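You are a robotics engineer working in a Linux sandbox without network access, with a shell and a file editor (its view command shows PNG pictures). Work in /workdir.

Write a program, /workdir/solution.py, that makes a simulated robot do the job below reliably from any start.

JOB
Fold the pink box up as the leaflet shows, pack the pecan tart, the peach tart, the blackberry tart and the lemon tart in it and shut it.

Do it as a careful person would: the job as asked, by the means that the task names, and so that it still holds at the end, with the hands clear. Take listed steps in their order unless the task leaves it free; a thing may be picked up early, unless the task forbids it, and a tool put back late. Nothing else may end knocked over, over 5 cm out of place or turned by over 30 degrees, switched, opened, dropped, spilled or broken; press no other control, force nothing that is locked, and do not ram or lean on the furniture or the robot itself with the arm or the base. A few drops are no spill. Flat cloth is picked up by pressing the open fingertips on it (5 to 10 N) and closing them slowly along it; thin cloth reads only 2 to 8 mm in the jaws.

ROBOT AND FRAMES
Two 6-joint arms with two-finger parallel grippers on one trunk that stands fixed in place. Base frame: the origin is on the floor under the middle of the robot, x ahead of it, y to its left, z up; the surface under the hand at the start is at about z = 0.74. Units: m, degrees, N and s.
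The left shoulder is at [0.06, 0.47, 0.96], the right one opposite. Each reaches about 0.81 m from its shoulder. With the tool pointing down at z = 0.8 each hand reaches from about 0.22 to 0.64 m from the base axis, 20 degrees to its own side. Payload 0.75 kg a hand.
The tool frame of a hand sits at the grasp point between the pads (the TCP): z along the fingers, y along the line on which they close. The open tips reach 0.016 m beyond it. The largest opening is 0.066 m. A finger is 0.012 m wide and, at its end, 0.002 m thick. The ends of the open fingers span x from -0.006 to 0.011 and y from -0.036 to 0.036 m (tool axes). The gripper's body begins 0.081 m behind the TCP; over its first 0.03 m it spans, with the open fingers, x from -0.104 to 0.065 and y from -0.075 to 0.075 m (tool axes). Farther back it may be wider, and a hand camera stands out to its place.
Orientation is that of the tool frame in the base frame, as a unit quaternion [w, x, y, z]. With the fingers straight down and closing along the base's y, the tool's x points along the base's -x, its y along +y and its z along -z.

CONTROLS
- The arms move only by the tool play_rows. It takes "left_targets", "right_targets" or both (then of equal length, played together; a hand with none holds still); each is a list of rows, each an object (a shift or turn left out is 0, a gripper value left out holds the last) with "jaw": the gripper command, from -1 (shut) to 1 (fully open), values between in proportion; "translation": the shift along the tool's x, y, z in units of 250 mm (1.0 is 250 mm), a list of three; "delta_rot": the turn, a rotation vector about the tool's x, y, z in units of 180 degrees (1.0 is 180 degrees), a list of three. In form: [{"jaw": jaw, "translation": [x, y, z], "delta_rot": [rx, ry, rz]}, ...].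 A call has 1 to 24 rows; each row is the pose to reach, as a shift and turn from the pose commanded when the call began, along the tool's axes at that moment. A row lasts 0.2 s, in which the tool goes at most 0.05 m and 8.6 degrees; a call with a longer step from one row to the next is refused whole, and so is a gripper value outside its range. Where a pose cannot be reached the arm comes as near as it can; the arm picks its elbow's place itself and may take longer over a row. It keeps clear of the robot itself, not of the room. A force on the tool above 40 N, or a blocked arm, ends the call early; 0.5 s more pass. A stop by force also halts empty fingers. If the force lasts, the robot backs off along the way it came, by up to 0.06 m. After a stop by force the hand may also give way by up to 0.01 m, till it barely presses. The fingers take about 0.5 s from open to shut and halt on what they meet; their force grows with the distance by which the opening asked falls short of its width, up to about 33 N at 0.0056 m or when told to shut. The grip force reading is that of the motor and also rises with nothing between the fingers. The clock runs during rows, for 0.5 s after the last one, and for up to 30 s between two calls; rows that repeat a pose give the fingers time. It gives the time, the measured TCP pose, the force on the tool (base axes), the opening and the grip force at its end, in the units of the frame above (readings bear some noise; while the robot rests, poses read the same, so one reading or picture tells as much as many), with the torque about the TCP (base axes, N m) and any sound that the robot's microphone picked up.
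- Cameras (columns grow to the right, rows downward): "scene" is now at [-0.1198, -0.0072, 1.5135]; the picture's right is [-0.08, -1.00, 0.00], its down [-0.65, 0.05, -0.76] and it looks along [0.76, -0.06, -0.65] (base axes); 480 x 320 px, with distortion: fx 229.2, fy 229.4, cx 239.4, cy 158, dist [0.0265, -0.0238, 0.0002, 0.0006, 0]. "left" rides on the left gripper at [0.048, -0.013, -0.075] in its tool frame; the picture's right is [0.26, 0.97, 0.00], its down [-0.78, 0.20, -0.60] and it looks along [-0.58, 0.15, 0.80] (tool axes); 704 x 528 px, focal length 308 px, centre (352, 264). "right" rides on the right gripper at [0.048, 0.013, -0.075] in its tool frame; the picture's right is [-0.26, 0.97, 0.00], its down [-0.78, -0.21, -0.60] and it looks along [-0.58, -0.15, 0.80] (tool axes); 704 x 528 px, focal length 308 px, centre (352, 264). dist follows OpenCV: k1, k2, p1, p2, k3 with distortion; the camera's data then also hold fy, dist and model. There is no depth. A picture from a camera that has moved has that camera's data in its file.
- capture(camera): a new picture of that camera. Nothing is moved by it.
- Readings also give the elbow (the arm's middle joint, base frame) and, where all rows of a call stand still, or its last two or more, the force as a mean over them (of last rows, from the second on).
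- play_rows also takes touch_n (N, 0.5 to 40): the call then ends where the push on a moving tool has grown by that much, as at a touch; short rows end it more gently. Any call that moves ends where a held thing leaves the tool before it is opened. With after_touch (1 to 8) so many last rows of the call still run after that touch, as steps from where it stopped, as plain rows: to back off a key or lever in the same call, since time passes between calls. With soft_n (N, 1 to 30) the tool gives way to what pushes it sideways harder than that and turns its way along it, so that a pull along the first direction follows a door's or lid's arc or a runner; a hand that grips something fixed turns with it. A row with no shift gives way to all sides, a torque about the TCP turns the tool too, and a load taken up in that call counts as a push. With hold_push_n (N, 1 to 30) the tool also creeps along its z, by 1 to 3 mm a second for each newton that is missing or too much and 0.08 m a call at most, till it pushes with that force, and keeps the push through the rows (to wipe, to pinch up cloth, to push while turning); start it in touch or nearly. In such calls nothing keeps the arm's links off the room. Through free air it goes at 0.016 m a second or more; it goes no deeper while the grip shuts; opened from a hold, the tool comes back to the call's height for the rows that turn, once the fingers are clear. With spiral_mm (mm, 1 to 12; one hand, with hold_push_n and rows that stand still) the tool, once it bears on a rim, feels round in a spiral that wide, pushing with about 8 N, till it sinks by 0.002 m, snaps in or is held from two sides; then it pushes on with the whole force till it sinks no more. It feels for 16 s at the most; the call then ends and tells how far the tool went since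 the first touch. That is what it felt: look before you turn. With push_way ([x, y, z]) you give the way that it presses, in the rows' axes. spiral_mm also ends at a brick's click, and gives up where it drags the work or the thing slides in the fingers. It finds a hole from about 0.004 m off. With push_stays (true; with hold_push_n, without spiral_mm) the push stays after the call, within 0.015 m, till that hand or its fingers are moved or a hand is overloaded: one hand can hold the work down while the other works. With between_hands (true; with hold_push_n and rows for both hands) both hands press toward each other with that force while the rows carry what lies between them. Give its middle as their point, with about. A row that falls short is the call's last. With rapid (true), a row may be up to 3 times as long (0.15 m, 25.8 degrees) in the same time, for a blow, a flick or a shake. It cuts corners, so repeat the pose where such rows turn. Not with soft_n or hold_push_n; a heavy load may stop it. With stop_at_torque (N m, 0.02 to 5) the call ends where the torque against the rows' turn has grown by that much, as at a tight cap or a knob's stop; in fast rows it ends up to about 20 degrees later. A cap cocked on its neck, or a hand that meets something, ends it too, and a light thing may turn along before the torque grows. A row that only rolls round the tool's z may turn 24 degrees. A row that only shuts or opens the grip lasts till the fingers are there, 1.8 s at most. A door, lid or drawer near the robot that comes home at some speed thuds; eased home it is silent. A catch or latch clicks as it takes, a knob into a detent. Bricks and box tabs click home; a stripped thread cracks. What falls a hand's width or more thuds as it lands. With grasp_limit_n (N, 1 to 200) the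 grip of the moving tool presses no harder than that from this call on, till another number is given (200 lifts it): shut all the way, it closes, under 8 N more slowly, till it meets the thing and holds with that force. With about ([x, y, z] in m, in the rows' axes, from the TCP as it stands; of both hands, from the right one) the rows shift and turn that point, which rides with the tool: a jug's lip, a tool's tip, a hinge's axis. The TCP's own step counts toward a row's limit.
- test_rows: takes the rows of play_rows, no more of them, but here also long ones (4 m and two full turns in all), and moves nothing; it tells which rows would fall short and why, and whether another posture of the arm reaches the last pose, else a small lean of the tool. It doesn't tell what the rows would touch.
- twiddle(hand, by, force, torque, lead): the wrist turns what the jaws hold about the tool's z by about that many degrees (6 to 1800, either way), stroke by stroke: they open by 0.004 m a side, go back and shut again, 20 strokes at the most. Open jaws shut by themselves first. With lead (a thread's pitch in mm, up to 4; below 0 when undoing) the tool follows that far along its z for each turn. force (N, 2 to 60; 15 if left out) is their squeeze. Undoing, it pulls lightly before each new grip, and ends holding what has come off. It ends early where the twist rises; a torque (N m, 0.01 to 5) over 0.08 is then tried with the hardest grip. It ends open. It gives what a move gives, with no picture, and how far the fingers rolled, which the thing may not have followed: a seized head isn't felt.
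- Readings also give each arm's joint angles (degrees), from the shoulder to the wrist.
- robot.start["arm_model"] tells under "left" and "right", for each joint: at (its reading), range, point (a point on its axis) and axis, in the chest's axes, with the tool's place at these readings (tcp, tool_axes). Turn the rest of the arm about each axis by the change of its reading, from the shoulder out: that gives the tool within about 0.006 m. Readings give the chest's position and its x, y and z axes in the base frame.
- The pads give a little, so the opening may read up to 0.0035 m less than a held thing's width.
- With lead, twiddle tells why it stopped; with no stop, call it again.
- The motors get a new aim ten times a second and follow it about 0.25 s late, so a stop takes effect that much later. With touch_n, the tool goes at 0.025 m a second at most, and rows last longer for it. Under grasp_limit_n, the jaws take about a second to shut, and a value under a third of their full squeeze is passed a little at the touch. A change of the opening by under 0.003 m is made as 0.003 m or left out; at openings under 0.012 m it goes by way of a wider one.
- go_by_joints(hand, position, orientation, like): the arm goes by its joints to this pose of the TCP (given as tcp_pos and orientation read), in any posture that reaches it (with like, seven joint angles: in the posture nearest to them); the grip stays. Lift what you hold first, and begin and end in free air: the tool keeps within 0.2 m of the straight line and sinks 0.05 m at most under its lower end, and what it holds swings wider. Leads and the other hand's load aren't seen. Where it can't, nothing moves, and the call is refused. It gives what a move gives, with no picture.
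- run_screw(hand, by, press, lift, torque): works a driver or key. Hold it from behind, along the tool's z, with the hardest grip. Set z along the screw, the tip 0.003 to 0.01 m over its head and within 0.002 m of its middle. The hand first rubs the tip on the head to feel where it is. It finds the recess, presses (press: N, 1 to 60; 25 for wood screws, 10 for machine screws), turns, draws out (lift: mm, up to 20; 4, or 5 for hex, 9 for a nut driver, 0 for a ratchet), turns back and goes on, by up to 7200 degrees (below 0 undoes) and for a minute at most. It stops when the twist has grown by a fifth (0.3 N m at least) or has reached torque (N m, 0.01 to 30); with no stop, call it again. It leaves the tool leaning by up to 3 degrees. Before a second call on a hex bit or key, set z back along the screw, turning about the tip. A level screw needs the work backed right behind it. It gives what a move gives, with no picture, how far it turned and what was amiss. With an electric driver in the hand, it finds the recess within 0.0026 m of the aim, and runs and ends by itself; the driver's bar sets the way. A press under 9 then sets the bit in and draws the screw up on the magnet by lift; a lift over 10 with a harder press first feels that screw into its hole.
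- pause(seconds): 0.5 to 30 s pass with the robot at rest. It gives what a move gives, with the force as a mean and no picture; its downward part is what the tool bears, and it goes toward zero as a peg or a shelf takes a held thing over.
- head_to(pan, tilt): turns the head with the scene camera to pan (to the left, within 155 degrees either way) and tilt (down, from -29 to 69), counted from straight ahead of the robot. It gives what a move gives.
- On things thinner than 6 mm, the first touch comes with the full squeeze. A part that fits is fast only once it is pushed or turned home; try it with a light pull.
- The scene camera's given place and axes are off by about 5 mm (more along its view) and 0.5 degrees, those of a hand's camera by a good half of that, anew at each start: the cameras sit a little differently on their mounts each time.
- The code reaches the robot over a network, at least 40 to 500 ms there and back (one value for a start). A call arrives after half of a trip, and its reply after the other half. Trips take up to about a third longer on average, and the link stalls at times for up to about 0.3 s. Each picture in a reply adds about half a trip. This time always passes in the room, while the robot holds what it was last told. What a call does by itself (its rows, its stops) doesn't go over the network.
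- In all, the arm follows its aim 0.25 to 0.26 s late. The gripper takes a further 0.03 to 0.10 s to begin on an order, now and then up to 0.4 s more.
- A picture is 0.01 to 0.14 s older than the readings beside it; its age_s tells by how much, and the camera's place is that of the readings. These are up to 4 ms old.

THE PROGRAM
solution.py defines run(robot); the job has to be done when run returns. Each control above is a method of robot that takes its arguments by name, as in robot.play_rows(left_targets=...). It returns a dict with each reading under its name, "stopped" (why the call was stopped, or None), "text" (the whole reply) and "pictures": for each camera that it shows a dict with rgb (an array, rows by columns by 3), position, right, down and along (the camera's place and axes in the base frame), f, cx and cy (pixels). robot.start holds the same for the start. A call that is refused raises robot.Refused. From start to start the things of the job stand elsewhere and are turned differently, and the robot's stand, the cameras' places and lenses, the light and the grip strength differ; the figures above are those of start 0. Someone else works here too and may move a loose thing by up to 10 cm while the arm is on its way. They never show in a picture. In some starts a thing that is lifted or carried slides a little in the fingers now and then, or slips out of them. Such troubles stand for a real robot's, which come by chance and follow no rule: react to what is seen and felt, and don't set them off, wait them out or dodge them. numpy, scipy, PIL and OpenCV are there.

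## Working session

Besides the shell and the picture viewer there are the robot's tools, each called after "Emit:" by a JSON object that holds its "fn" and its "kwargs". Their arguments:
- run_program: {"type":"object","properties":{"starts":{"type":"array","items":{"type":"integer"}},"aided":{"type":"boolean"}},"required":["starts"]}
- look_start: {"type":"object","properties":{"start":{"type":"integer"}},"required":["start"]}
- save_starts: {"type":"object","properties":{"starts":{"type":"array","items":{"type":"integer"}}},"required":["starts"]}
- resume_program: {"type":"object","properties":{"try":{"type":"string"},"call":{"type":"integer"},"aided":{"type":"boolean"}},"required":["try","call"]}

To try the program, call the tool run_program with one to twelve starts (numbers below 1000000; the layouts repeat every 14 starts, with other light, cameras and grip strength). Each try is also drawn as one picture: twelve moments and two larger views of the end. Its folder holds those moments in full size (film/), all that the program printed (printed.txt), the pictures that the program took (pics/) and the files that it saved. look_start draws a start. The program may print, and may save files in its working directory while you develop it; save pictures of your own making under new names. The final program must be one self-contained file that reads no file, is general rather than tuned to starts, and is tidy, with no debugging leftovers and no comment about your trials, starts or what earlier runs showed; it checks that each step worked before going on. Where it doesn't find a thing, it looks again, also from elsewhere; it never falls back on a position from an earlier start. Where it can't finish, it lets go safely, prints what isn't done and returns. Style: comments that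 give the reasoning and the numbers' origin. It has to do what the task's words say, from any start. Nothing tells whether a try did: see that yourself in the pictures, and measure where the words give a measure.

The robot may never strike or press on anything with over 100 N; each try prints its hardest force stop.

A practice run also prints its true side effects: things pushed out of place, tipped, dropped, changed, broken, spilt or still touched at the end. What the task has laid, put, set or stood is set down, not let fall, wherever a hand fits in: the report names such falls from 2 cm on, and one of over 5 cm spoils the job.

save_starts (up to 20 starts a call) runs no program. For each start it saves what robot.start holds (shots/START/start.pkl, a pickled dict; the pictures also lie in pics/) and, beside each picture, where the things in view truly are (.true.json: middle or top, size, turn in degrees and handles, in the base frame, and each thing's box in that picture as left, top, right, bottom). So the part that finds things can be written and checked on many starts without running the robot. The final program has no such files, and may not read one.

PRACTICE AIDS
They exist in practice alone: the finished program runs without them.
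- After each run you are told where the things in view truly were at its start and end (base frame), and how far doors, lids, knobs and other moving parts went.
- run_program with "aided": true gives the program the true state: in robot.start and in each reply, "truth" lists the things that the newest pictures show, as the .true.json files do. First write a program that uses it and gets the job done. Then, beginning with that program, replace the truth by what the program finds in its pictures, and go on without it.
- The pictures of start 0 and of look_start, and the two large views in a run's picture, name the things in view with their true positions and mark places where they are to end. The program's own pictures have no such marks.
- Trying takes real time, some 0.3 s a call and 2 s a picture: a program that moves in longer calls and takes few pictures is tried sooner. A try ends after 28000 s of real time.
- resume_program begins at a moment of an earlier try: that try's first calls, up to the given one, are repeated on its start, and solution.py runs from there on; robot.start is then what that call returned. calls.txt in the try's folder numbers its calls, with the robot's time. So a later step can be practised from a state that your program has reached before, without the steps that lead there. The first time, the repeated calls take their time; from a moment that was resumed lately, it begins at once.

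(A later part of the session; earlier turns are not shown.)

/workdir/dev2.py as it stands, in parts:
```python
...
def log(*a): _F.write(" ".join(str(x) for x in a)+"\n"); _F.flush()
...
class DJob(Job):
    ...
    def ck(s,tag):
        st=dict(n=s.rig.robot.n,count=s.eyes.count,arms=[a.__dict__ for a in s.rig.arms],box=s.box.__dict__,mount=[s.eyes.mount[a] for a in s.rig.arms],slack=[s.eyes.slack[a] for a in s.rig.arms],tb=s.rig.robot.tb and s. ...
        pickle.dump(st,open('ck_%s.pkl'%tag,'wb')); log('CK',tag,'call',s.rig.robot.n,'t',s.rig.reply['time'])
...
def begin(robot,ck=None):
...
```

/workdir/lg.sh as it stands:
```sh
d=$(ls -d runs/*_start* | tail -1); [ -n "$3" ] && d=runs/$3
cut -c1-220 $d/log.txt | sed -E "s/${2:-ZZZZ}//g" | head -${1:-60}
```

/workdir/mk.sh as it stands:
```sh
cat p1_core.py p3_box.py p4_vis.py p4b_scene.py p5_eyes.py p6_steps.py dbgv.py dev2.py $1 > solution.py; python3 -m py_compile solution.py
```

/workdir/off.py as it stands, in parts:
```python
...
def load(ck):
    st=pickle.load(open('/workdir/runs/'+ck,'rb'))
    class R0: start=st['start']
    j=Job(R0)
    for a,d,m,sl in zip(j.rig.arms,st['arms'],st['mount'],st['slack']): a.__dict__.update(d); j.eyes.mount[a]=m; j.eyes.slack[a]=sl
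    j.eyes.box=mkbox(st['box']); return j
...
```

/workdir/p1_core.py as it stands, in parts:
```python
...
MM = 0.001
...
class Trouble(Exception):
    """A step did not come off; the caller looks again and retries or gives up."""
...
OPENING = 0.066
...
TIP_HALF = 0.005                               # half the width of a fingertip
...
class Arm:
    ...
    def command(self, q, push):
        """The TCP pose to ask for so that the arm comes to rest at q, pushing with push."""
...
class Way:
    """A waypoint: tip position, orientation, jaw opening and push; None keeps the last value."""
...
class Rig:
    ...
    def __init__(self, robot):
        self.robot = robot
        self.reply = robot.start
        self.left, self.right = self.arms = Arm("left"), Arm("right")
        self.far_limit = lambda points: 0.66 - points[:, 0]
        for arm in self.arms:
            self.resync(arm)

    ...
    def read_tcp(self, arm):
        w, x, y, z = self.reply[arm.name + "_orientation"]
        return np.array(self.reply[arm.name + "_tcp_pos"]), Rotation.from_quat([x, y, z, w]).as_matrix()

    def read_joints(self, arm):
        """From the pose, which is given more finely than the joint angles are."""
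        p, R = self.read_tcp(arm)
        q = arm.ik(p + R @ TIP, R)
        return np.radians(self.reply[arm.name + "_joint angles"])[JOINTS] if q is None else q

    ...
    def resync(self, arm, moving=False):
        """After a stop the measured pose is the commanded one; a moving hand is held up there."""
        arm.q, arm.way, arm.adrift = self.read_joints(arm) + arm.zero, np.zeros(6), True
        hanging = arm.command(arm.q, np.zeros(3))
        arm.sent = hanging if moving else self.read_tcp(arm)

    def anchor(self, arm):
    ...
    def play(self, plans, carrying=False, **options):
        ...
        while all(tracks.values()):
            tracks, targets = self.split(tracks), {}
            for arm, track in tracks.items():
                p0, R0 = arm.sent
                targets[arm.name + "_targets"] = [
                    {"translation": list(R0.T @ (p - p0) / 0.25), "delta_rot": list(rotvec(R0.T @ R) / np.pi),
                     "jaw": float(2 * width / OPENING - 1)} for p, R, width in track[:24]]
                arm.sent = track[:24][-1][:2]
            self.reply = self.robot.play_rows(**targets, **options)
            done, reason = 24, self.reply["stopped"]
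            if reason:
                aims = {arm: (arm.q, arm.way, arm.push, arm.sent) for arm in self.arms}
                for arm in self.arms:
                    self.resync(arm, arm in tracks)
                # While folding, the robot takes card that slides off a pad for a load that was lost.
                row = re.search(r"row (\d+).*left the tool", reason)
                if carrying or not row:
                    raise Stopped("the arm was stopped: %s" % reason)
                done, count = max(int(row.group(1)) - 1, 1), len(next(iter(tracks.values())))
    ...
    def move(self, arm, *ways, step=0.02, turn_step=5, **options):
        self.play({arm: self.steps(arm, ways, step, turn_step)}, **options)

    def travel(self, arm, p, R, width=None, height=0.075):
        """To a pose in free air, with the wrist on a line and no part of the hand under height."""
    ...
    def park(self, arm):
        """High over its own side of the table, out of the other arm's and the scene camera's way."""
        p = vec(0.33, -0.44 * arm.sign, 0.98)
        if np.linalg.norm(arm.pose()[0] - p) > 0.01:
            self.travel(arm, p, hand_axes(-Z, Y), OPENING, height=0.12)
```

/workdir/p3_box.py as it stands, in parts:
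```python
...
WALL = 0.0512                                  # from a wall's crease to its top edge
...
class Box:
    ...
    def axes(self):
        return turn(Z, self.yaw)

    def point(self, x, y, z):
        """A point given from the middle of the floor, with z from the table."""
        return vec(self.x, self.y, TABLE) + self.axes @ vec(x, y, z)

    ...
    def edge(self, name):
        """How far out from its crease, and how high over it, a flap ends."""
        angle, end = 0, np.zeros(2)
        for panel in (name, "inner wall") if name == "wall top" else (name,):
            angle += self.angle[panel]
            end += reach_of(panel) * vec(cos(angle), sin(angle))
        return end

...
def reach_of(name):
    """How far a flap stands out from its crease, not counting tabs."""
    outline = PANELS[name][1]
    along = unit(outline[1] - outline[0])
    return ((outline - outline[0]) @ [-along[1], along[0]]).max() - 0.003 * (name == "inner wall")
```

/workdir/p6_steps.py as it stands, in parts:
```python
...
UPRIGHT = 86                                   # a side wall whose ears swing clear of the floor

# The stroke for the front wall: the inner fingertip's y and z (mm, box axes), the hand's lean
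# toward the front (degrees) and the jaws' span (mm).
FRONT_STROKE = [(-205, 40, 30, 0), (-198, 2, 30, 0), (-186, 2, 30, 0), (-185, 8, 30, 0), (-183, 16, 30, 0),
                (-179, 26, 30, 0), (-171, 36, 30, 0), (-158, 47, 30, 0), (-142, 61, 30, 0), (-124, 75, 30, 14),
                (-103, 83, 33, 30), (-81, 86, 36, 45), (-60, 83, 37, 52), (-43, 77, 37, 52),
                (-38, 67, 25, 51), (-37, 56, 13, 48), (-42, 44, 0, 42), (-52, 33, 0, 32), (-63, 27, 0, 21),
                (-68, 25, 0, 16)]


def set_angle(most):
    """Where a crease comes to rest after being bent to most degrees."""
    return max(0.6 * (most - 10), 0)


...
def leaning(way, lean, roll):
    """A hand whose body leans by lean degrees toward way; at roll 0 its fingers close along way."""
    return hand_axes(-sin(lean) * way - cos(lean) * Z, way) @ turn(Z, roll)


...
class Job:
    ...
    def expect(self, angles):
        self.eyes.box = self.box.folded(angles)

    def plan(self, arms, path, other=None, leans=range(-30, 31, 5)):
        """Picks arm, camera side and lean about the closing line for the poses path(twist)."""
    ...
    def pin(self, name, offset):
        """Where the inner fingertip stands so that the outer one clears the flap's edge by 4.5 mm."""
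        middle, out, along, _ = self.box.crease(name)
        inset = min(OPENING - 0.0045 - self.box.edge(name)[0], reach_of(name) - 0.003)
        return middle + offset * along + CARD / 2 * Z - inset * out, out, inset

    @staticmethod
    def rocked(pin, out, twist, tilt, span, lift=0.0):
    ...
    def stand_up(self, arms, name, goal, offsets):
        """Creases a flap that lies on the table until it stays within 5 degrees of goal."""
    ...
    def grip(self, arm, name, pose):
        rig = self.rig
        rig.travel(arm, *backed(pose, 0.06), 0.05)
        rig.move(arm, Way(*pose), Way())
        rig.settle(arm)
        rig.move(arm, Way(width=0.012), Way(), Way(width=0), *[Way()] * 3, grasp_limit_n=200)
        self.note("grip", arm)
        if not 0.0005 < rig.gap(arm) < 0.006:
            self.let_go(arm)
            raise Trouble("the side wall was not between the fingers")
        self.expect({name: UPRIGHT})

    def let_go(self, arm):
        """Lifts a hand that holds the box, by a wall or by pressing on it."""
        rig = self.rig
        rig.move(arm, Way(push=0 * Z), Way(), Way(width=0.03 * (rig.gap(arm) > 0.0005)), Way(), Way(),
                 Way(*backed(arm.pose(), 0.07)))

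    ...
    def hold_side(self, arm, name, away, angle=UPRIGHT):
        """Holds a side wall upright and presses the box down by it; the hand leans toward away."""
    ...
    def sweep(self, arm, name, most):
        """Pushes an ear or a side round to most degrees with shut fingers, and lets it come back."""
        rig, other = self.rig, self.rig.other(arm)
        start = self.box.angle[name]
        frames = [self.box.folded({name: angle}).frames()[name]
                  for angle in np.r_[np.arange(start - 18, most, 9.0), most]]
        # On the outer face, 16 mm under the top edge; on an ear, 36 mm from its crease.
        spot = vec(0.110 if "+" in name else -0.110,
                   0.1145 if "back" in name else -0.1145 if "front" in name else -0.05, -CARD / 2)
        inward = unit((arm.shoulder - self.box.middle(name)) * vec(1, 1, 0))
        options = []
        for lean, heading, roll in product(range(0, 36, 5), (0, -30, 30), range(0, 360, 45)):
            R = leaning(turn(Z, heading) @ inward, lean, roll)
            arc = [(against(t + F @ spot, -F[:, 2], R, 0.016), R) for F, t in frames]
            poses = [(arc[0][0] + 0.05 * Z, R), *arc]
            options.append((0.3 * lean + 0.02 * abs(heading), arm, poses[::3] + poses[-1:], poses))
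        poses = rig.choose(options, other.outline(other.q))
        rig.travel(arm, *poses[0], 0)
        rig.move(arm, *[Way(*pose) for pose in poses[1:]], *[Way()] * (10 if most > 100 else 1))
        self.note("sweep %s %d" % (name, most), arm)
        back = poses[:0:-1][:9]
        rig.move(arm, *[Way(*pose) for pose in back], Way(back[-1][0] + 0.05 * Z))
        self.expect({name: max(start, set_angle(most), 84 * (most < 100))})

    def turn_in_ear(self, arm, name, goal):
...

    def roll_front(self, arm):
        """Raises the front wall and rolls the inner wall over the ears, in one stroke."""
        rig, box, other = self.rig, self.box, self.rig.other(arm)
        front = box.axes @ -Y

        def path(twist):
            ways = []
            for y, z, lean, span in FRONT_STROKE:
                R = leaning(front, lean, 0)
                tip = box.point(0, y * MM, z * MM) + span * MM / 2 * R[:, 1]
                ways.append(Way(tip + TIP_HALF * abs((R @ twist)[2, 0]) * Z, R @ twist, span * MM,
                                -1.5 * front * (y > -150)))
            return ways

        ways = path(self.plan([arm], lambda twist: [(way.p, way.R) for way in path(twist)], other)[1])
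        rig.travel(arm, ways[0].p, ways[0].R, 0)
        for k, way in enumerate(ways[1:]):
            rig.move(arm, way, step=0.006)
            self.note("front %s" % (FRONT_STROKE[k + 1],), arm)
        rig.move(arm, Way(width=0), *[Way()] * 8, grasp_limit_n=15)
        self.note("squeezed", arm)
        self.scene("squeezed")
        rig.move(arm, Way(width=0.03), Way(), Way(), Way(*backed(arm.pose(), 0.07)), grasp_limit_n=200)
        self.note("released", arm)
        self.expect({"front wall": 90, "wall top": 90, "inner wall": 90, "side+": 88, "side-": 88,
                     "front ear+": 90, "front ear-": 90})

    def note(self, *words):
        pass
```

Emit:
{"fn": "resume_program", "kwargs": {"try": "048_start8", "call": 276, "aided": true}}

```text
start 8: the program ran to its end; ended at 601 s after 24 calls; force stops 0; side effects: none; picture: runs/051_start8/film.png
truly, at the start (base frame, m): pink box middle [0.445, 0.049, 0.741], turned 1.0 degrees; pecan tart middle [0.453, -0.267, 0.755], turned -179.0 degrees; pink box inside top [0.445, 0.051, 0.743], turned 1.0 degrees; peach tart middle [0.371, -0.269, 0.755], turned -142.0 degrees; blackberry tart middle [0.455, -0.357, 0.755], turned -105.0 degrees; lemon tart middle [0.373, -0.359, 0.755], turned -68.0 degrees; small baking sheet middle [0.413, -0.313, 0.744], turned -179.0 degrees; pink box left side middle [0.343, 0.048, 0.741], turned to -0.0 degrees (shut 90.0, open 0.0); pink box left front ear middle [0.344, -0.059, 0.741], turned to -0.0 degrees (shut 90.0, open 0.0); pink box left back ear middle [0.342, 0.155, 0.741], turned to 0.0 degrees (shut 90.0, open 0.0); pink box front wall middle [0.446, -0.058, 0.741], turned to -0.0 degrees (shut 90.0, open 0.0);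 pink box wall top middle [0.446, -0.087, 0.741], turned to -0.0 degrees (shut 90.0, open 0.0); pink box inner wall middle [0.446, -0.115, 0.741], turned to 0.0 degrees (shut 90.0, open 0.0); pink box back wall middle [0.444, 0.157, 0.741], turned to -0.0 degrees (shut 90.0, open 0.0); pink box left lid wing middle [0.351, 0.261, 0.741], turned to 0.0 degrees (shut 90.0, open 0.0); pink box right side middle [0.547, 0.05, 0.741], turned to -0.0 degrees (shut 90.0, open 0.0)
truly, at the end (base frame, m): pink box middle [0.427, 0.045, 0.741], turned 1.0 degrees; pecan tart middle [0.453, -0.267, 0.755], turned -179.0 degrees; pink box inside top [0.427, 0.046, 0.743], turned 1.0 degrees; peach tart middle [0.371, -0.269, 0.755], turned -142.0 degrees; blackberry tart middle [0.455, -0.357, 0.755], turned -105.0 degrees; lemon tart middle [0.373, -0.359, 0.755], turned -68.0 degrees; pink box wall top middle [0.428, -0.034, 0.793], turned to 79.6 degrees (shut 90.0, open 0.0); pink box inner wall middle [0.428, -0.03, 0.769], turned to 99.5 degrees (shut 90.0, open 0.0); pink box front wall middle [0.428, -0.037, 0.767], turned to 89.5 degrees (shut 90.0, open 0.0); pink box left back ear middle [0.345, 0.15, 0.767], turned to -7.1 degrees (shut 90.0, open 0.0); pink box left side middle [0.351, 0.044, 0.767], turned to 91.0 degrees (shut 90.0, open 0.0); pink box right side middle [0.504, 0.046, 0.767], turned to 88.8 degrees (shut 90.0, open 0.0); pink box back wall middle [0.425, 0.152, 0.742], turned to 0.1 degrees (shut 90.0, open 0.0); pink box left lid wing middle [0.331, 0.256, 0.742], turned to 0.2 degrees (shut 90.0, open 0.0); pink box right back ear middle [0.508, 0.152, 0.767], turned to -12.5 degrees (shut 90.0, open 0.0); pink box lid middle [0.423, 0.254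, 0.742], turned to -0.1 degrees (shut 90.0, open 0.0)
truly, parts that move: pink box left side turns from 90 (shut) to 0 (open) degrees: -0 at the start, -0 to 91 on the way, 91 at the end; pink box left front ear turns from 90 (shut) to 0 (open) degrees: -0 at the start, -0 to -0 on the way, -0 at the end; pink box left back ear turns from 90 (shut) to 0 (open) degrees: 0 at the start, -7.1 to 0 on the way, -7.1 at the end; pink box front wall turns from 90 (shut) to 0 (open) degrees: -0 at the start, -0 to 90.5 on the way, 89.5 at the end; pink box wall top turns from 90 (shut) to 0 (open) degrees: -0 at the start, -0 to 97.8 on the way, 79.6 at the end; pink box inner wall turns from 90 (shut) to 0 (open) degrees: 0 at the start, 0 to 109.9 on the way, 99.5 at the end; pink box back wall turns from 90 (shut) to 0 (open) degrees: -0 at the start, -0 to 0.2 on the way, 0.1 at the end; pink box left lid wing turns from 90 (shut) to 0 (open) degrees: 0 at the start, 0 to 0.2 on the way, 0.2 at the end
```

```bash
cd /workdir && sh lg.sh 40 'BE[+-]=-[0-9]+ ?|; the commanded.*' | tail -14
```

```text
#288 a57 y-51 z19 R e[-1.2  2.7  3.2] F[-3 -2  5] w32.4 (426.0 45.0 1.0) S+=90 S-=91 FW=90 WT=97 IW=46
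   STOP 290 stopped in row 2 (right hand): the held thing left the tool
#291 a67 y-57 z16 R e[-1.   3.6  5. ] F[5 7 1] w25.7 (426.0 45.0 1.0) S+=90 S-=91 FW=90 WT=98 IW=55
#292 squeezed R e[0.1 2.  5. ] F[ 8 10  3] w19.9 (426.0 45.0 1.0) S+=90 S-=91 FW=90 WT=89 IW=72
#293 rock 0 R e[0.1 4.6 6.4] F[7 9 4] w11.7 (426.0 46.0 1.0) S+=88 S-=91 FW=90 WT=71 IW=102
#294 rock 4 R e[0.4 3.5 5.8] F[ 8 10  2] w8.6 (427.0 46.0 1.0) S+=88 S-=91 FW=90 WT=70 IW=110
#295 rock 0 R e[0.5 3.  6. ] F[-10 -11  11] w8.2 (426.0 45.0 1.0) S+=89 S-=91 FW=90 WT=76 IW=104
   TEXT 296 heard: click, click
#296 rock -4 R e[0.4 2.7 6.1] F[-10 -13  12] w8.6 (426.0 45.0 1.0) S+=89 S-=91 FW=90 WT=80 IW=101
#297 light R e[0.4 2.5 2.9] F[2 3 6] w9.7 (426.0 45.0 1.0) S+=89 S-=91 FW=90 WT=80 IW=101
#298 released R e[-1.   0.2 -4.8] F[ 1  2 -3] w29.6 (426.0 45.0 1.0) S+=89 S-=91 FW=90 WT=80 IW=100
#299 anchored R e[0.6 1.8 3.3] F[14 14 -2] w29.6 (426.0 45.0 1.0) S+=89 S-=91 FW=90 WT=80 IW=100
#300 let go L e[-1.1 -2.2  1.4] F[ 6 -6 -4] w29.6 (427.0 45.0 1.0) S+=89 S-=91 FW=90 WT=80 IW=100
CK fw call 300 t 600.7
```

```bash
cd /workdir
python3 - <<'E'
s=open('p1_core.py').read()
s=s.replace('''        """After a stop the measured pose is the commanded one; a moving hand is held up there."""
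        arm.q, arm.way, arm.adrift = self.read_joints(arm) + arm.zero, np.zeros(6), True
        hanging = arm.command(arm.q, np.zeros(3))
        arm.sent = hanging if moving else self.read_tcp(arm)
''','''        """After a stop the measured pose is the commanded one, but a hand that moved gives way by 10 mm."""
        arm.q, arm.way, arm.adrift = self.read_joints(arm) + arm.zero, np.zeros(6), True
        p, R = self.read_tcp(arm)
        sag = arm.command(arm.q, np.zeros(3))[0] - p
        arm.sent = p + moving * sag * min(1, 0.01 / np.linalg.norm(sag)), R
''')
s=s.replace('''            self.reply = self.robot.play_rows(**targets, **options)
''','''            self.reply = self.robot.play_rows(**targets, **options)
            self.clicks += "".join(re.findall(r"heard:.*", self.reply["text"])).count("click")
''')
s=s.replace('''        self.reply = robot.start
''','''        self.reply = robot.start
        self.clicks = 0
''')
open('p1_core.py','w').write(s)
s=open('p6_steps.py').read()
old=s[s.index("# The stroke for the front wall"):s.index("def set_angle")]
new='''# The stroke for the front wall: the inner fingertip's y and z (mm, box axes), the hand's lean
# toward the front (degrees) and the jaws' span (mm). It scoops up the inner wall's edge, goes
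# round the front wall's crease and ends with the inner wall level over the box.
FRONT_UP = [(-205, 40, 30, 0), (-198, 2, 30, 0), (-186, 2, 30, 0), (-185, 8, 30, 0), (-183, 16, 30, 0),
            (-179, 26, 30, 0), (-171, 36, 30, 0), (-158, 47, 30, 0), (-142, 61, 30, 0), (-124, 75, 30, 20),
            (-103, 83, 30, 45), (-81, 86, 30, 66), (-60, 83, 30, 66), (-43, 77, 30, 66), (-38, 67, 25, 66),
            (-37, 58, 20, 66), (-37, 52, 15, 64)]
# Then round the inner wall's crease, 41 mm from it, while the outer finger backs the front wall.
FRONT_DOWN = [(-34, 53, 10, 49), (-35, 43, 3, 48), (-38, 35, 0, 45), (-42, 28, -2, 41), (-47, 22, -4, 36),
              (-53, 17, -5, 30), (-57, 12, -5, 26)]


'''
s=s.replace(old,new)
old=s[s.index("    def roll_front(self, arm):"):s.index("    def note(self")]
new='''    def roll_front(self, worker, holder):
        """Raises the front wall, rolls the inner wall over the ears and clicks its tabs in.

        The ears fit under the wall top only with the sides upright, and the sides spring back
        to 85 degrees. So the holder keeps one side up until the wall top has caught its ear,
        and then goes over to the other side.
        """
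        rig, box = self.rig, self.box
        front = box.axes @ -Y

        def way(twist, y, z, lean, span, push=None):
            R = leaning(front, lean, 0)
            tip = box.point(0, y * MM, z * MM) + span * MM / 2 * R[:, 1]
            return Way(tip + TIP_HALF * abs((R @ twist)[2, 0]) * Z, R @ twist, span * MM, push)

        def poses(twist):
            return [(w.p, w.R) for w in (way(twist, *row) for row in FRONT_UP + FRONT_DOWN)]

        twist = self.plan([worker], poses)[1]
        self.hold_side(holder, "side+", Y, 91)
        rig.travel(worker, *poses(twist)[0], 0)
        rig.move(worker, *[way(twist, *row, -1.5 * front * (-150 < row[0] < -60)) for row in FRONT_UP[1:]], step=0.006)
        self.note("level", worker)
        self.let_go(holder)
        self.hold_side(holder, "side-", Y, 91)
        self.note("level", worker)
        for row in FRONT_DOWN:
            # Jaws that close during a move make the robot think that it lost a load.
            rig.move(worker, Way(width=row[3] * MM))
            rig.move(worker, way(twist, *row, -4 * Z), step=0.004)
            self.note("down %s" % (row,), worker)
        # The tabs now stand on the floor. Rocking the shut hand forward lifts them by 3 mm, so
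        # that they slide to their slots, and rocking it back presses them in.
        rig.clicks = 0
        rig.move(worker, Way(width=0), *[Way()] * 4, grasp_limit_n=200)
        self.note("squeezed", worker)
        for swing in (5, 8, 11):
            for lean, push in ((swing, 0), (-swing, 8)):
                rocked = way(twist, -71, 15 + 0.2 * lean, lean, 12, -push * Z)
                rig.move(worker, Way(rocked.p, rocked.R, 0, rocked.push), Way(), Way(), turn_step=3)
                self.note("rock %d" % lean, worker)
            if rig.clicks:
                break
        upright = way(twist, -72, 15, 0, 12, -8 * Z)
        rig.move(worker, Way(upright.p, upright.R, 0, upright.push), turn_step=3)
        self.note("upright", worker)
        if not rig.clicks:
            raise Trouble("the inner wall's tabs did not click")
        self.expect({"front wall": 90, "wall top": 82, "inner wall": 98, "side+": 90, "side-": 90,
                     "front ear+": 90, "front ear-": 90})
        self.let_go(holder)

'''
s=s.replace(old,new)
s=s.replace("self.expect({name: max(start, set_angle(most), 84 * (most < 100))})","self.expect({name: max(start, set_angle(most))})")
s=s.replace("*[Way()] * (10 if most > 100 else 1))","*[Way()] * 10)")
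s=s.replace('''        self.expect({name: UPRIGHT})
''','')
open('p6_steps.py','w').write(s)
E
cat > e2.py <<'E'
def main(robot):
    j,_=begin(robot,'044_start8/ck_fe.pkl'); rig,eyes=j.rig,j.eyes; L,R=rig.arms
    j.let_go(L); rig.park(R); j.roll_front(R,L); j.ck('fw')
    for n in ('back ear+','back ear-'): j.turn_in_ear(L,n,88)
    j.let_go(R); j.note('free',R); j.ck('be')
E
sh mk.sh e2.py
```

```text
(no output)
```

Emit:
{"fn": "resume_program", "kwargs": {"try": "044_start8", "call": 252, "aided": true}}

```text
start 8: the program ran to its end; ended at 639 s after 53 calls; force stops 0; side effects: none; picture: runs/052_start8/film.png
truly, at the start (base frame, m): pink box middle [0.445, 0.049, 0.741], turned 1.0 degrees; pecan tart middle [0.453, -0.267, 0.755], turned -179.0 degrees; pink box inside top [0.445, 0.051, 0.743], turned 1.0 degrees; peach tart middle [0.371, -0.269, 0.755], turned -142.0 degrees; blackberry tart middle [0.455, -0.357, 0.755], turned -105.0 degrees; lemon tart middle [0.373, -0.359, 0.755], turned -68.0 degrees; small baking sheet middle [0.413, -0.313, 0.744], turned -179.0 degrees; pink box left side middle [0.343, 0.048, 0.741], turned to -0.0 degrees (shut 90.0, open 0.0); pink box left front ear middle [0.344, -0.059, 0.741], turned to -0.0 degrees (shut 90.0, open 0.0); pink box left back ear middle [0.342, 0.155, 0.741], turned to 0.0 degrees (shut 90.0, open 0.0); pink box front wall middle [0.446, -0.058, 0.741], turned to -0.0 degrees (shut 90.0, open 0.0); pink box wall top middle [0.446, -0.087, 0.741], turned to -0.0 degrees (shut 90.0, open 0.0); pink box inner wall middle [0.446, -0.115, 0.741], turned to 0.0 degrees (shut 90.0, open 0.0); pink box back wall middle [0.444, 0.157, 0.741], turned to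 -0.0 degrees (shut 90.0, open 0.0); pink box left lid wing middle [0.351, 0.261, 0.741], turned to 0.0 degrees (shut 90.0, open 0.0); pink box right side middle [0.547, 0.05, 0.741], turned to -0.0 degrees (shut 90.0, open 0.0)
truly, at the end (base frame, m): pink box middle [0.426, 0.038, 0.742], turned 0.0 degrees; pecan tart middle [0.453, -0.267, 0.755], turned -179.0 degrees; pink box inside top [0.426, 0.04, 0.743], turned 0.0 degrees; peach tart middle [0.371, -0.269, 0.755], turned -142.0 degrees; blackberry tart middle [0.455, -0.357, 0.755], turned -105.0 degrees; lemon tart middle [0.373, -0.359, 0.755], turned -68.0 degrees; pink box wall top middle [0.426, -0.041, 0.793], turned to 79.5 degrees (shut 90.0, open 0.0); pink box inner wall middle [0.426, -0.037, 0.769], turned to 99.6 degrees (shut 90.0, open 0.0); pink box front wall middle [0.426, -0.044, 0.767], turned to 89.5 degrees (shut 90.0, open 0.0); pink box left front ear middle [0.38, -0.04, 0.767], turned to 89.6 degrees (shut 90.0, open 0.0); pink box left back ear middle [0.378, 0.12, 0.767], turned to 81.6 degrees (shut 90.0, open 0.0); pink box right back ear middle [0.475, 0.119, 0.768], turned to 85.2 degrees (shut 90.0, open 0.0); pink box back wall middle [0.426, 0.145, 0.742], turned to -0.2 degrees (shut 90.0, open 0.0); pink box left side middle [0.35, 0.038, 0.767], turned to 90.8 degrees (shut 90.0, open 0.0); pink box right side middle [0.503, 0.038, 0.767], turned to 88.8 degrees (shut 90.0, open 0.0); pink box lid middle [0.426, 0.247, 0.741], turned to 0.2 degrees (shut 90.0, open 0.0)
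truly, parts that move: pink box left side turns from 90 (shut) to 0 (open) degrees: -0 at the start, -0 to 90.9 on the way, 90.8 at the end; pink box left front ear turns from 90 (shut) to 0 (open) degrees: -0 at the start, -0 to 98.7 on the way, 89.6 at the end; pink box left back ear turns from 90 (shut) to 0 (open) degrees: 0 at the start, -7.1 to 144.6 on the way, 81.6 at the end; pink box front wall turns from 90 (shut) to 0 (open) degrees: -0 at the start, -0 to 90.5 on the way, 89.5 at the end; pink box wall top turns from 90 (shut) to 0 (open) degrees: -0 at the start, -0 to 98 on the way, 79.5 at the end; pink box inner wall turns from 90 (shut) to 0 (open) degrees: 0 at the start, -0.6 to 110.7 on the way, 99.6 at the end; pink box back wall turns from 90 (shut) to 0 (open) degrees: -0 at the start, -0.6 to 0.2 on the way, -0.2 at the end; pink box left lid wing turns from 90 (shut) to 0 (open) degrees: 0 at the start, 0 to 0.2 on the way, 0.2 at the end
```

```bash
cd /workdir && sh lg.sh 50 'BE[+-]=-[0-9]+ ?|; the commanded.*'
```

```text
#259 grip L e[-0.4 -1.3  0.5] F[-5  3  5] w2.0 (426.0 40.0 0.0) S+=90 S-=84 FE+=82 FE-=75 
#263 level R e[0.9 2.4 6.3] F[-6 -6  4] w65.9 (425.0 41.0 -1.0) S+=91 S-=85 FE+=89 FE-=99 FW=85 WT=76 IW=14
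#269 grip L e[-1.5  0.3  0. ] F[ 1 -3  2] w2.0 (425.0 42.0 0.0) S+=87 S-=91 FE+=89 FE-=89 FW=84 WT=81 IW=10
#270 level R e[0.8 2.5 5. ] F[-2 -3  4] w65.9 (425.0 42.0 0.0) S+=87 S-=90 FE+=89 FE-=89 FW=84 WT=82 IW=10
#272 down (-34, 53, 10, 49) R e[ 0.5 -4.  -2.8] F[-6 -8  2] w49.1 (425.0 42.0 0.0) S+=89 S-=90 FE+=94 FE-=89 FW=83 WT=91 IW=10
#274 down (-35, 43, 3, 48) R e[ 0.9 -1.4 -0.4] F[-7 -8  5] w48.8 (425.0 42.0 0.0) S+=91 S-=90 FE+=95 FE-=89 FW=86 WT=94 IW=13
#276 down (-38, 35, 0, 45) R e[ 0.5 -0.4  1.4] F[-6 -9  6] w44.9 (425.0 42.0 0.0) S+=92 S-=90 FE+=94 FE-=90 FW=88 WT=96 IW=20
#278 down (-42, 28, -2, 41) R e[ 0.4 -0.5  2. ] F[-4 -6  7] w41.0 (425.0 42.0 0.0) S+=92 S-=90 FE+=92 FE-=90 FW=88 WT=97 IW=30
   STOP 279 stopped in row 1 (right hand): the held thing left the tool
#280 down (-47, 22, -4, 36) R e[2.2 1.1 2.9] F[ -7 -10   6] w34.3 (426.0 44.0 0.0) S+=92 S-=90 FE+=90 FE-=90 FW=89 WT=98 IW=40
#282 down (-53, 17, -5, 30) R e[0.9 2.3 2. ] F[-1 -3  4] w28.5 (427.0 45.0 0.0) S+=91 S-=91 FE+=90 FE-=90 FW=89 WT=97 IW=54
#284 down (-57, 12, -5, 26) R e[0.7 2.4 2.3] F[-1  0  7] w24.6 (426.0 44.0 0.0) S+=91 S-=91 FE+=90 FE-=90 FW=89 WT=98 IW=61
#285 squeezed R e[ 4.3 -2.1  1.9] F[ 1  0 10] w8.6 (428.0 47.0 1.0) S+=89 S-=91 FE+=90 FE-=90 FW=90 WT=71 IW=109
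#286 rock 5 R e[-1.4  1.4 -0.1] F[ 9 12 -6] w9.0 (425.0 43.0 0.0) S+=89 S-=91 FE+=90 FE-=90 FW=90 WT=69 IW=111
   TEXT 287 heard: click, click
#287 rock -5 R e[-1.3  1.2  0.1] F[ -9 -11  10] w8.6 (425.0 43.0 0.0) S+=89 S-=91 FE+=90 FE-=90 FW=90 WT=80 IW=101
#288 upright R e[-1.4  2.1 -0.5] F[ 9 12  0] w8.2 (425.0 43.0 0.0) S+=89 S-=91 FE+=90 FE-=90 FW=90 WT=79 IW=101
CK fw call 289 t 591.9
#294 sweep back ear+ 156 L e[ 0.3  0.4 -0.8] F[-6  5  2] w0.0 (427.0 39.0 -1.0) S+=89 S-=91 FE+=90 FE-=90 BE+=152 FW=90 WT=79 IW=101
LOOK37  (426.8 40.9 -0.4) S+=90 BE+=85 sup 161/187 sd 0.4 0.4 | true (426.0 39.0 -1.0) S+=89 BE+=85
#301 sweep back ear- 156 L e[ 4.2  4.7 -1.4] F[-2  4  2] w0.0 (428.0 35.0 0.0) S+=89 S-=91 FE+=90 FE-=90 BE+=85 BE-=145 FW=90 WT=79 IW=101
LOOK38  (425.9 42.8 0.7) S-=92 BE-=83 sup 126/132 sd 0.4 0.7 | true (425.0 38.0 0.0) S-=91 BE-=82
#305 free R e[0.2 1.1 3.5] F[ 5  6 -3] w30.4 (426.0 38.0 0.0) S+=89 S-=91 FE+=90 FE-=90 BE+=85 BE-=82 FW=90 WT=80 IW=100
CK be call 305 t 638.8
```

```bash
cd /workdir && python3 - <<'E'
s=open('p6_steps.py').read()
s=s.replace('''        inset = min(OPENING - 0.0045 - self.box.edge(name)[0], reach_of(name) - 0.003)
''','''        inset = min(OPENING - 0.0045 - self.box.edge(name)[0], reach_of(name) - 0.003)
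        # A wing's straight edge lies 16 mm nearer to the lid's end than its crease's middle.
        middle = middle + 0.016 * ("wing" in name) * self.box.axes[:, 1]
''')
s=s.replace('''        self.let_go(holder)

    def note''','''        self.let_go(holder)

    def note''')
open('p6_steps.py','w').write(s)
E
cat > e2.py <<'E'
def main(robot):
    j,_=begin(robot,'052_start8/ck_be.pkl'); rig,eyes=j.rig,j.eyes; L,R=rig.arms
    rig.park(R)
    j.hold_side(L,'side+',Y,91); j.note('held',L); j.let_go(L); j.note('free',L)
    j.stand_up([L],'wing+',90,[0.0,0.015,-0.015]); j.ck('w1')
    j.stand_up([L],'wing-',90,[0.0,0.015,-0.015]); j.ck('w2')
    j.stand_up([L],'flap',65,[0.0,0.015,-0.015]); j.ck('fl')
E
sh mk.sh e2.py
```

```text
(no output)
```

Emit:
{"fn": "resume_program", "kwargs": {"try": "052_start8", "call": 305, "aided": true}}

```text
start 8: the program ran to its end; ended at 838 s after 98 calls; force stops 0; side effects: none; picture: runs/053_start8/film.png
truly, at the start (base frame, m): pink box middle [0.445, 0.049, 0.741], turned 1.0 degrees; pecan tart middle [0.453, -0.267, 0.755], turned -179.0 degrees; pink box inside top [0.445, 0.051, 0.743], turned 1.0 degrees; peach tart middle [0.371, -0.269, 0.755], turned -142.0 degrees; blackberry tart middle [0.455, -0.357, 0.755], turned -105.0 degrees; lemon tart middle [0.373, -0.359, 0.755], turned -68.0 degrees; small baking sheet middle [0.413, -0.313, 0.744], turned -179.0 degrees; pink box left side middle [0.343, 0.048, 0.741], turned to -0.0 degrees (shut 90.0, open 0.0); pink box left front ear middle [0.344, -0.059, 0.741], turned to -0.0 degrees (shut 90.0, open 0.0); pink box left back ear middle [0.342, 0.155, 0.741], turned to 0.0 degrees (shut 90.0, open 0.0); pink box front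 wall middle [0.446, -0.058, 0.741], turned to -0.0 degrees (shut 90.0, open 0.0); pink box wall top middle [0.446, -0.087, 0.741], turned to -0.0 degrees (shut 90.0, open 0.0); pink box inner wall middle [0.446, -0.115, 0.741], turned to 0.0 degrees (shut 90.0, open 0.0); pink box back wall middle [0.444, 0.157, 0.741], turned to -0.0 degrees (shut 90.0, open 0.0); pink box left lid wing middle [0.351, 0.261, 0.741], turned to 0.0 degrees (shut 90.0, open 0.0); pink box right side middle [0.547, 0.05, 0.741], turned to -0.0 degrees (shut 90.0, open 0.0)
truly, at the end (base frame, m): pink box middle [0.415, 0.04, 0.741], turned 6.0 degrees; pecan tart middle [0.453, -0.267, 0.755], turned -179.0 degrees; pink box inside top [0.415, 0.042, 0.743], turned 6.0 degrees; peach tart middle [0.371, -0.269, 0.755], turned -142.0 degrees; blackberry tart middle [0.455, -0.357, 0.755], turned -105.0 degrees; lemon tart middle [0.373, -0.359, 0.755], turned -68.0 degrees; pink box right lid wing middle [0.481, 0.262, 0.75], turned to 24.6 degrees (shut 90.0, open 0.0); pink box lid middle [0.392, 0.248, 0.741], turned to -0.0 degrees (shut 90.0, open 0.0); pink box lid flap middle [0.381, 0.345, 0.742], turned to 0.5 degrees (shut 90.0, open 0.0); pink box right back ear middle [0.454, 0.126, 0.767], turned to 84.8 degrees (shut 90.0, open 0.0); pink box back wall middle [0.403, 0.147, 0.741], turned to -0.0 degrees (shut 90.0, open 0.0); pink box left back ear middle [0.359, 0.117, 0.767], turned to 81.0 degrees (shut 90.0, open 0.0); pink box left lid wing middle [0.301, 0.241, 0.742], turned to 0.5 degrees (shut 90.0, open 0.0); pink box right side middle [0.491, 0.049, 0.767], turned to 90.5 degrees (shut 90.0, open 0.0); pink box left side middle [0.34, 0.032, 0.767], turned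 to 90.6 degrees (shut 90.0, open 0.0); small baking sheet middle [0.413, -0.313, 0.744], turned -179.0 degrees
truly, parts that move: pink box left side turns from 90 (shut) to 0 (open) degrees: -0 at the start, -0 to 90.9 on the way, 90.6 at the end; pink box left front ear turns from 90 (shut) to 0 (open) degrees: -0 at the start, -0 to 98.7 on the way, 89.6 at the end; pink box left back ear turns from 90 (shut) to 0 (open) degrees: 0 at the start, -7.1 to 144.6 on the way, 81 at the end; pink box front wall turns from 90 (shut) to 0 (open) degrees: -0 at the start, -0 to 90.5 on the way, 89.6 at the end; pink box wall top turns from 90 (shut) to 0 (open) degrees: -0 at the start, -0 to 98 on the way, 79.5 at the end; pink box inner wall turns from 90 (shut) to 0 (open) degrees: 0 at the start, -0.6 to 110.7 on the way, 99.6 at the end; pink box back wall turns from 90 (shut) to 0 (open) degrees: -0 at the start, -0.6 to 0.2 on the way, -0 at the end; pink box left lid wing turns from 90 (shut) to 0 (open) degrees: 0 at the start, 0 to 0.5 on the way, 0.5 at the end
```

```bash
cd /workdir && sh lg.sh 4; sh lg.sh 120 '(BE|FE|S)[+-]=-?[0-9]+ ?|(FW|WT|IW)=[0-9]+ ?|; the commanded.*|stopped in |the held thing | sup.*sd' | tail -n +5 | cut -c1-110
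```

```text
#310 grip L e[ 2.  -0.1  0.4] F[-9  6  3] w2.0 (426.0 37.0 0.0) S+=89 S-=91 FE+=90 BE+=85 BE-=82 FW=90 WT=80 IW=100
#311 held L e[ 1.9 -0.1 -0.5] F[-2  0 13] w2.0 (427.0 37.0 0.0) S+=90 S-=91 FE+=90 BE+=85 BE-=82 FW=90 WT=80 IW=100
#312 free L e[ 1.1  1.6 -0.3] F[ 8 -5 -4] w29.6 (427.0 37.0 0.0) S+=91 S-=91 FE+=90 BE+=85 BE-=82 WT=80 IW=100
LOOK39  (428.1 39.2 0.4) W+=-1 sup 147/168 sd 2.1 | true (427.0 37.0 0.0) 
#318 pinch L e[-0.3  0.1 -0.8] F[11 -3  9] w60.8 (428.0 37.0 0.0) W+=4
#319 t10 f13 w61 L e[-8.4  0.1 -2.7] F[ 0 -1 12] w40.6 (430.0 37.0 0.0) 
LOOK40  (432.4 39.8 0.1) W+=-1 2.1 | true (431.0 37.0 0.0) 
#328 pinch L e[ 0.5 -0.9 -0.5] F[10 -4 10] w55.8 (431.0 37.0 0.0) W+=4
#329 t10 f13 w61 L e[-1.7 -0.8 -1.1] F[10 -4  8] w55.4 (431.0 37.0 0.0) W+=16
#330 t21 f28 w59 L e[-8.9 -0.2 -5.3] F[ 4 -2  7] w32.0 (433.0 37.0 0.0) W+=1
LOOK41  (433.6 41.1 -0.2) W+=-1 1.7 | true (433.0 38.0 0.0) W+=1
#337 pinch L e[ 0.3 -0.  -0.6] F[11 -4  9] w58.9 (433.0 38.0 0.0) W+=4
#338 t10 f13 w61 L e[-2.4  0.1 -1.3] F[11 -4 10] w58.1 (433.0 38.0 0.0) W+=18
#339 t21 f28 w59 L e[-3.3  0.2 -0.8] F[ 8 -2 12] w56.2 (434.0 38.0 0.0) W+=33
#340 t32 f43 w57 L e[-7.7  0.7 -5.9] F[ 1 -1  8] w36.7 (435.0 38.0 0.0) W+=11
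LOOK42  (434.5 41.4 -0.0) W+=9 2.5 | true (434.0 38.0 0.0) W+=11
#347 pinch L e[-0.4  0.4 -0.8] F[ 9 -3 11] w60.1 (434.0 38.0 0.0) W+=14
#348 t10 f23 w60 L e[-1.6  0.4 -0.8] F[ 9 -3 10] w58.1 (434.0 38.0 0.0) W+=29
#349 t20 f38 w58 L e[-2.4  0.7 -0.8] F[ 5 -2  8] w53.8 (434.0 38.0 0.0) W+=43
#350 t31 f53 w56 L e[-7.6  3.2 -6.2] F[ 2 -2  4] w30.8 (430.0 37.0 3.0) W+=18
LOOK43  (430.6 40.9 2.8) W+=19 2.5 | true (430.0 37.0 3.0) W+=18
#357 pinch L e[ 0.1  0.7 -0.5] F[ 7 -2  8] w55.0 (430.0 37.0 3.0) W+=23
#358 t9 f34 w59 L e[-1.7  0.9 -1.2] F[ 9 -4  7] w51.1 (430.0 37.0 3.0) W+=36
#359 t19 f49 w57 L e[-2.   2.1 -1.7] F[ 8 -2  7] w46.8 (430.0 37.0 4.0) W+=48
#360 t29 f64 w53 L e[-3.4  3.7 -3.4] F[ 5 -3  9] w37.4 (424.0 36.0 5.0) W+=50
LOOK44  (424.6 40.4 4.7) W+=25 1.3 | true (424.0 36.0 5.0) W+=25
#367 pinch L e[ 1.   0.4 -0.4] F[ 8 -3  7] w47.2 (424.0 36.0 5.0) W+=30
#368 t11 f43 w58 L e[-2.1  1.9 -2.4] F[ 9 -3  7] w37.4 (422.0 36.0 6.0) W+=42
LOOK45  (423.1 42.1 5.1) W+=24 1.7 | true (423.0 38.0 5.0) W+=24
#375 pinch L e[ 0.9  1.1 -0.4] F[ 9 -3  8] w44.5 (422.0 38.0 6.0) W+=30
#376 t11 f42 w58 L e[-2.3  3.  -2.5] F[ 8 -3  7] w35.5 (420.0 38.0 7.0) W+=41
LOOK46  (420.4 41.1 5.8) W+=23 1.9 | true (420.0 38.0 6.0) W+=25
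#383 pinch L e[ 1.1  1.5 -0.3] F[10 -3 10] w44.9 (419.0 37.0 6.0) W+=30
#384 t11 f40 w58 L e[-1.8  2.5 -2.3] F[ 6 -2  7] w37.1 (418.0 37.0 7.0) W+=42
LOOK47  (419.6 44.2 5.5) W+=24 1.7 | true (419.0 40.0 5.0) W+=25
#391 pinch L e[ 1.   1.5 -0.5] F[5 0 7] w39.4 (418.0 40.0 7.0) W+=30
#392 t11 f41 w58 L e[-1.9  2.4 -2.7] F[10 -3  6] w35.1 (417.0 40.0 7.0) W+=41
LOOK48  (417.8 44.1 6.2) W+=23 1.8 | true (418.0 40.0 6.0) W+=24
#400 pinch L e[ 1.1  1.5 -0.2] F[ 9 -3  7] w41.0 (417.0 40.0 7.0) W+=30
#401 t11 f41 w58 L e[-1.9  2.5 -2.6] F[10 -3  6] w35.1 (415.0 40.0 8.0) W+=41
Traceback (most recent call last):
  File "solution.py", line 1538, in run
    try: main(robot)
         ~~~~^^^^^^^
  File "solution.py", line 1544, in main
    j.stand_up([L],'wing+',90,[0.0,0.015,-0.015]); j.ck('w1')
    ~~~~~~~~~~^^^^^^^^^^^^^^^^^^^^^^^^^^^^^^^^^^^
  File "solution.py", line 1272, in stand_up
    raise Trouble("the %s doesn't stay up" % name)
<run_path>.Trouble: the wing+ doesn't stay up
```

```bash
cd /workdir && grep -E "pinch|^#[0-9]+ t[0-9]" runs/038_start8/log.txt | cut -c1-100 | head -24; grep -n "grip_force\|grip force" start0/*.txt 2>/dev/null | head -3
```

```text
#39 pinch L e[ 0.6 -0.3 -0.3] F[13 -7  8] w59.7 (435.0 191.0 2.0) S+=3
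#40 t9 f11 w61 L e[-1.9 -0.1 -1. ] F[10 -5 10] w59.3 (435.0 191.0 3.0) S+=14
#41 t20 f23 w60 L e[-4.8  0.7 -2. ] F[ 7 -4 11] w52.3 (435.0 191.0 3.0) S+=5
#42 t30 f35 w59 L e[-12.4   2.9 -11.6] F[-1  0  3] w0.0 (441.0 190.0 4.0) S+=5
#51 pinch L e[ 0.4 -0.1 -0.2] F[10 -6  9] w58.5 (441.0 191.0 4.0) S+=8
#52 t9 f16 w61 L e[-1.5 -0.1 -0.9] F[ 9 -5 10] w58.1 (441.0 191.0 4.0) S+=19
#53 t19 f28 w60 L e[-1.6  0.3 -0.8] F[ 9 -4  8] w55.8 (440.0 190.0 4.0) S+=30
#54 t30 f40 w59 L e[-2.1  2.  -2. ] F[ 6 -2  7] w49.1 (434.0 191.0 4.0) S+=34
#55 t40 f52 w57 L e[-1.5  2.3 -2.5] F[ 5 -3 11] w47.6 (433.0 191.0 5.0) S+=42
#62 pinch L e[-1.4 -0.9 -0.2] F[ 6 -2 10] w57.7 (431.0 191.0 4.0) S+=22
#63 t11 f33 w60 L e[-2.2 -0.3 -0.8] F[10 -5  9] w55.4 (430.0 191.0 5.0) S+=37
#64 t21 f45 w58 L e[-2.4  0.8 -1.2] F[10 -6 10] w51.9 (429.0 191.0 5.0) S+=47
#65 t30 f57 w56 L e[-2.1  1.4 -2.3] F[ 9 -5 11] w48.0 (426.0 191.0 6.0) S+=55
#66 t40 f69 w54 L e[-2.   2.5 -2.9] F[ 7 -4 14] w44.5 (420.0 191.0 6.0) S+=60
#73 pinch L e[-6.4  0.2 -1. ] F[ 0  0 15] w44.9 (421.0 191.0 5.0) S+=52
#74 t10 f44 w59 L e[-5.7  0.2 -2.6] F[ 6 -3 11] w33.9 (421.0 191.0 5.0) S+=76
#81 pinch L e[-7.8 -1.3 -0.8] F[-4  1 12] w38.2 (417.0 189.0 5.0) S+=64
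#82 t12 f53 w57 L e[-7.1 -0.9 -3.9] F[ 8 -6  7] w21.8 (417.0 189.0 5.0) S+=95
#99 pinch L e[ 0.1  1.  -0.4] F[-6  4 20] w60.5 (405.0 191.0 6.0) S+=69 S-=3
#100 t9 f12 w61 L e[ 1.7  1.  -0.7] F[-6  5 21] w59.7 (405.0 191.0 6.0) S+=69 S-=15
#101 t20 f24 w60 L e[ 1.4  0.8 -1. ] F[-8  6 22] w58.9 (405.0 191.0 6.0) S+=69 S-=26
#102 t30 f36 w59 L e[-0.5  0.4 -1.7] F[-9  4 26] w55.0 (405.0 191.0 6.0) S+=69 S-=36
#103 t40 f48 w58 L e[-4.2  0.3 -2.4] F[-12   4  27] w50.3 (405.0 191.0 6.0) S+=69 S-=44
#111 pinch L e[ 2.1 -0.6 -0.2] F[-4  4 22] w59.7 (408.0 191.0 7.0) S+=69 S-=23
```

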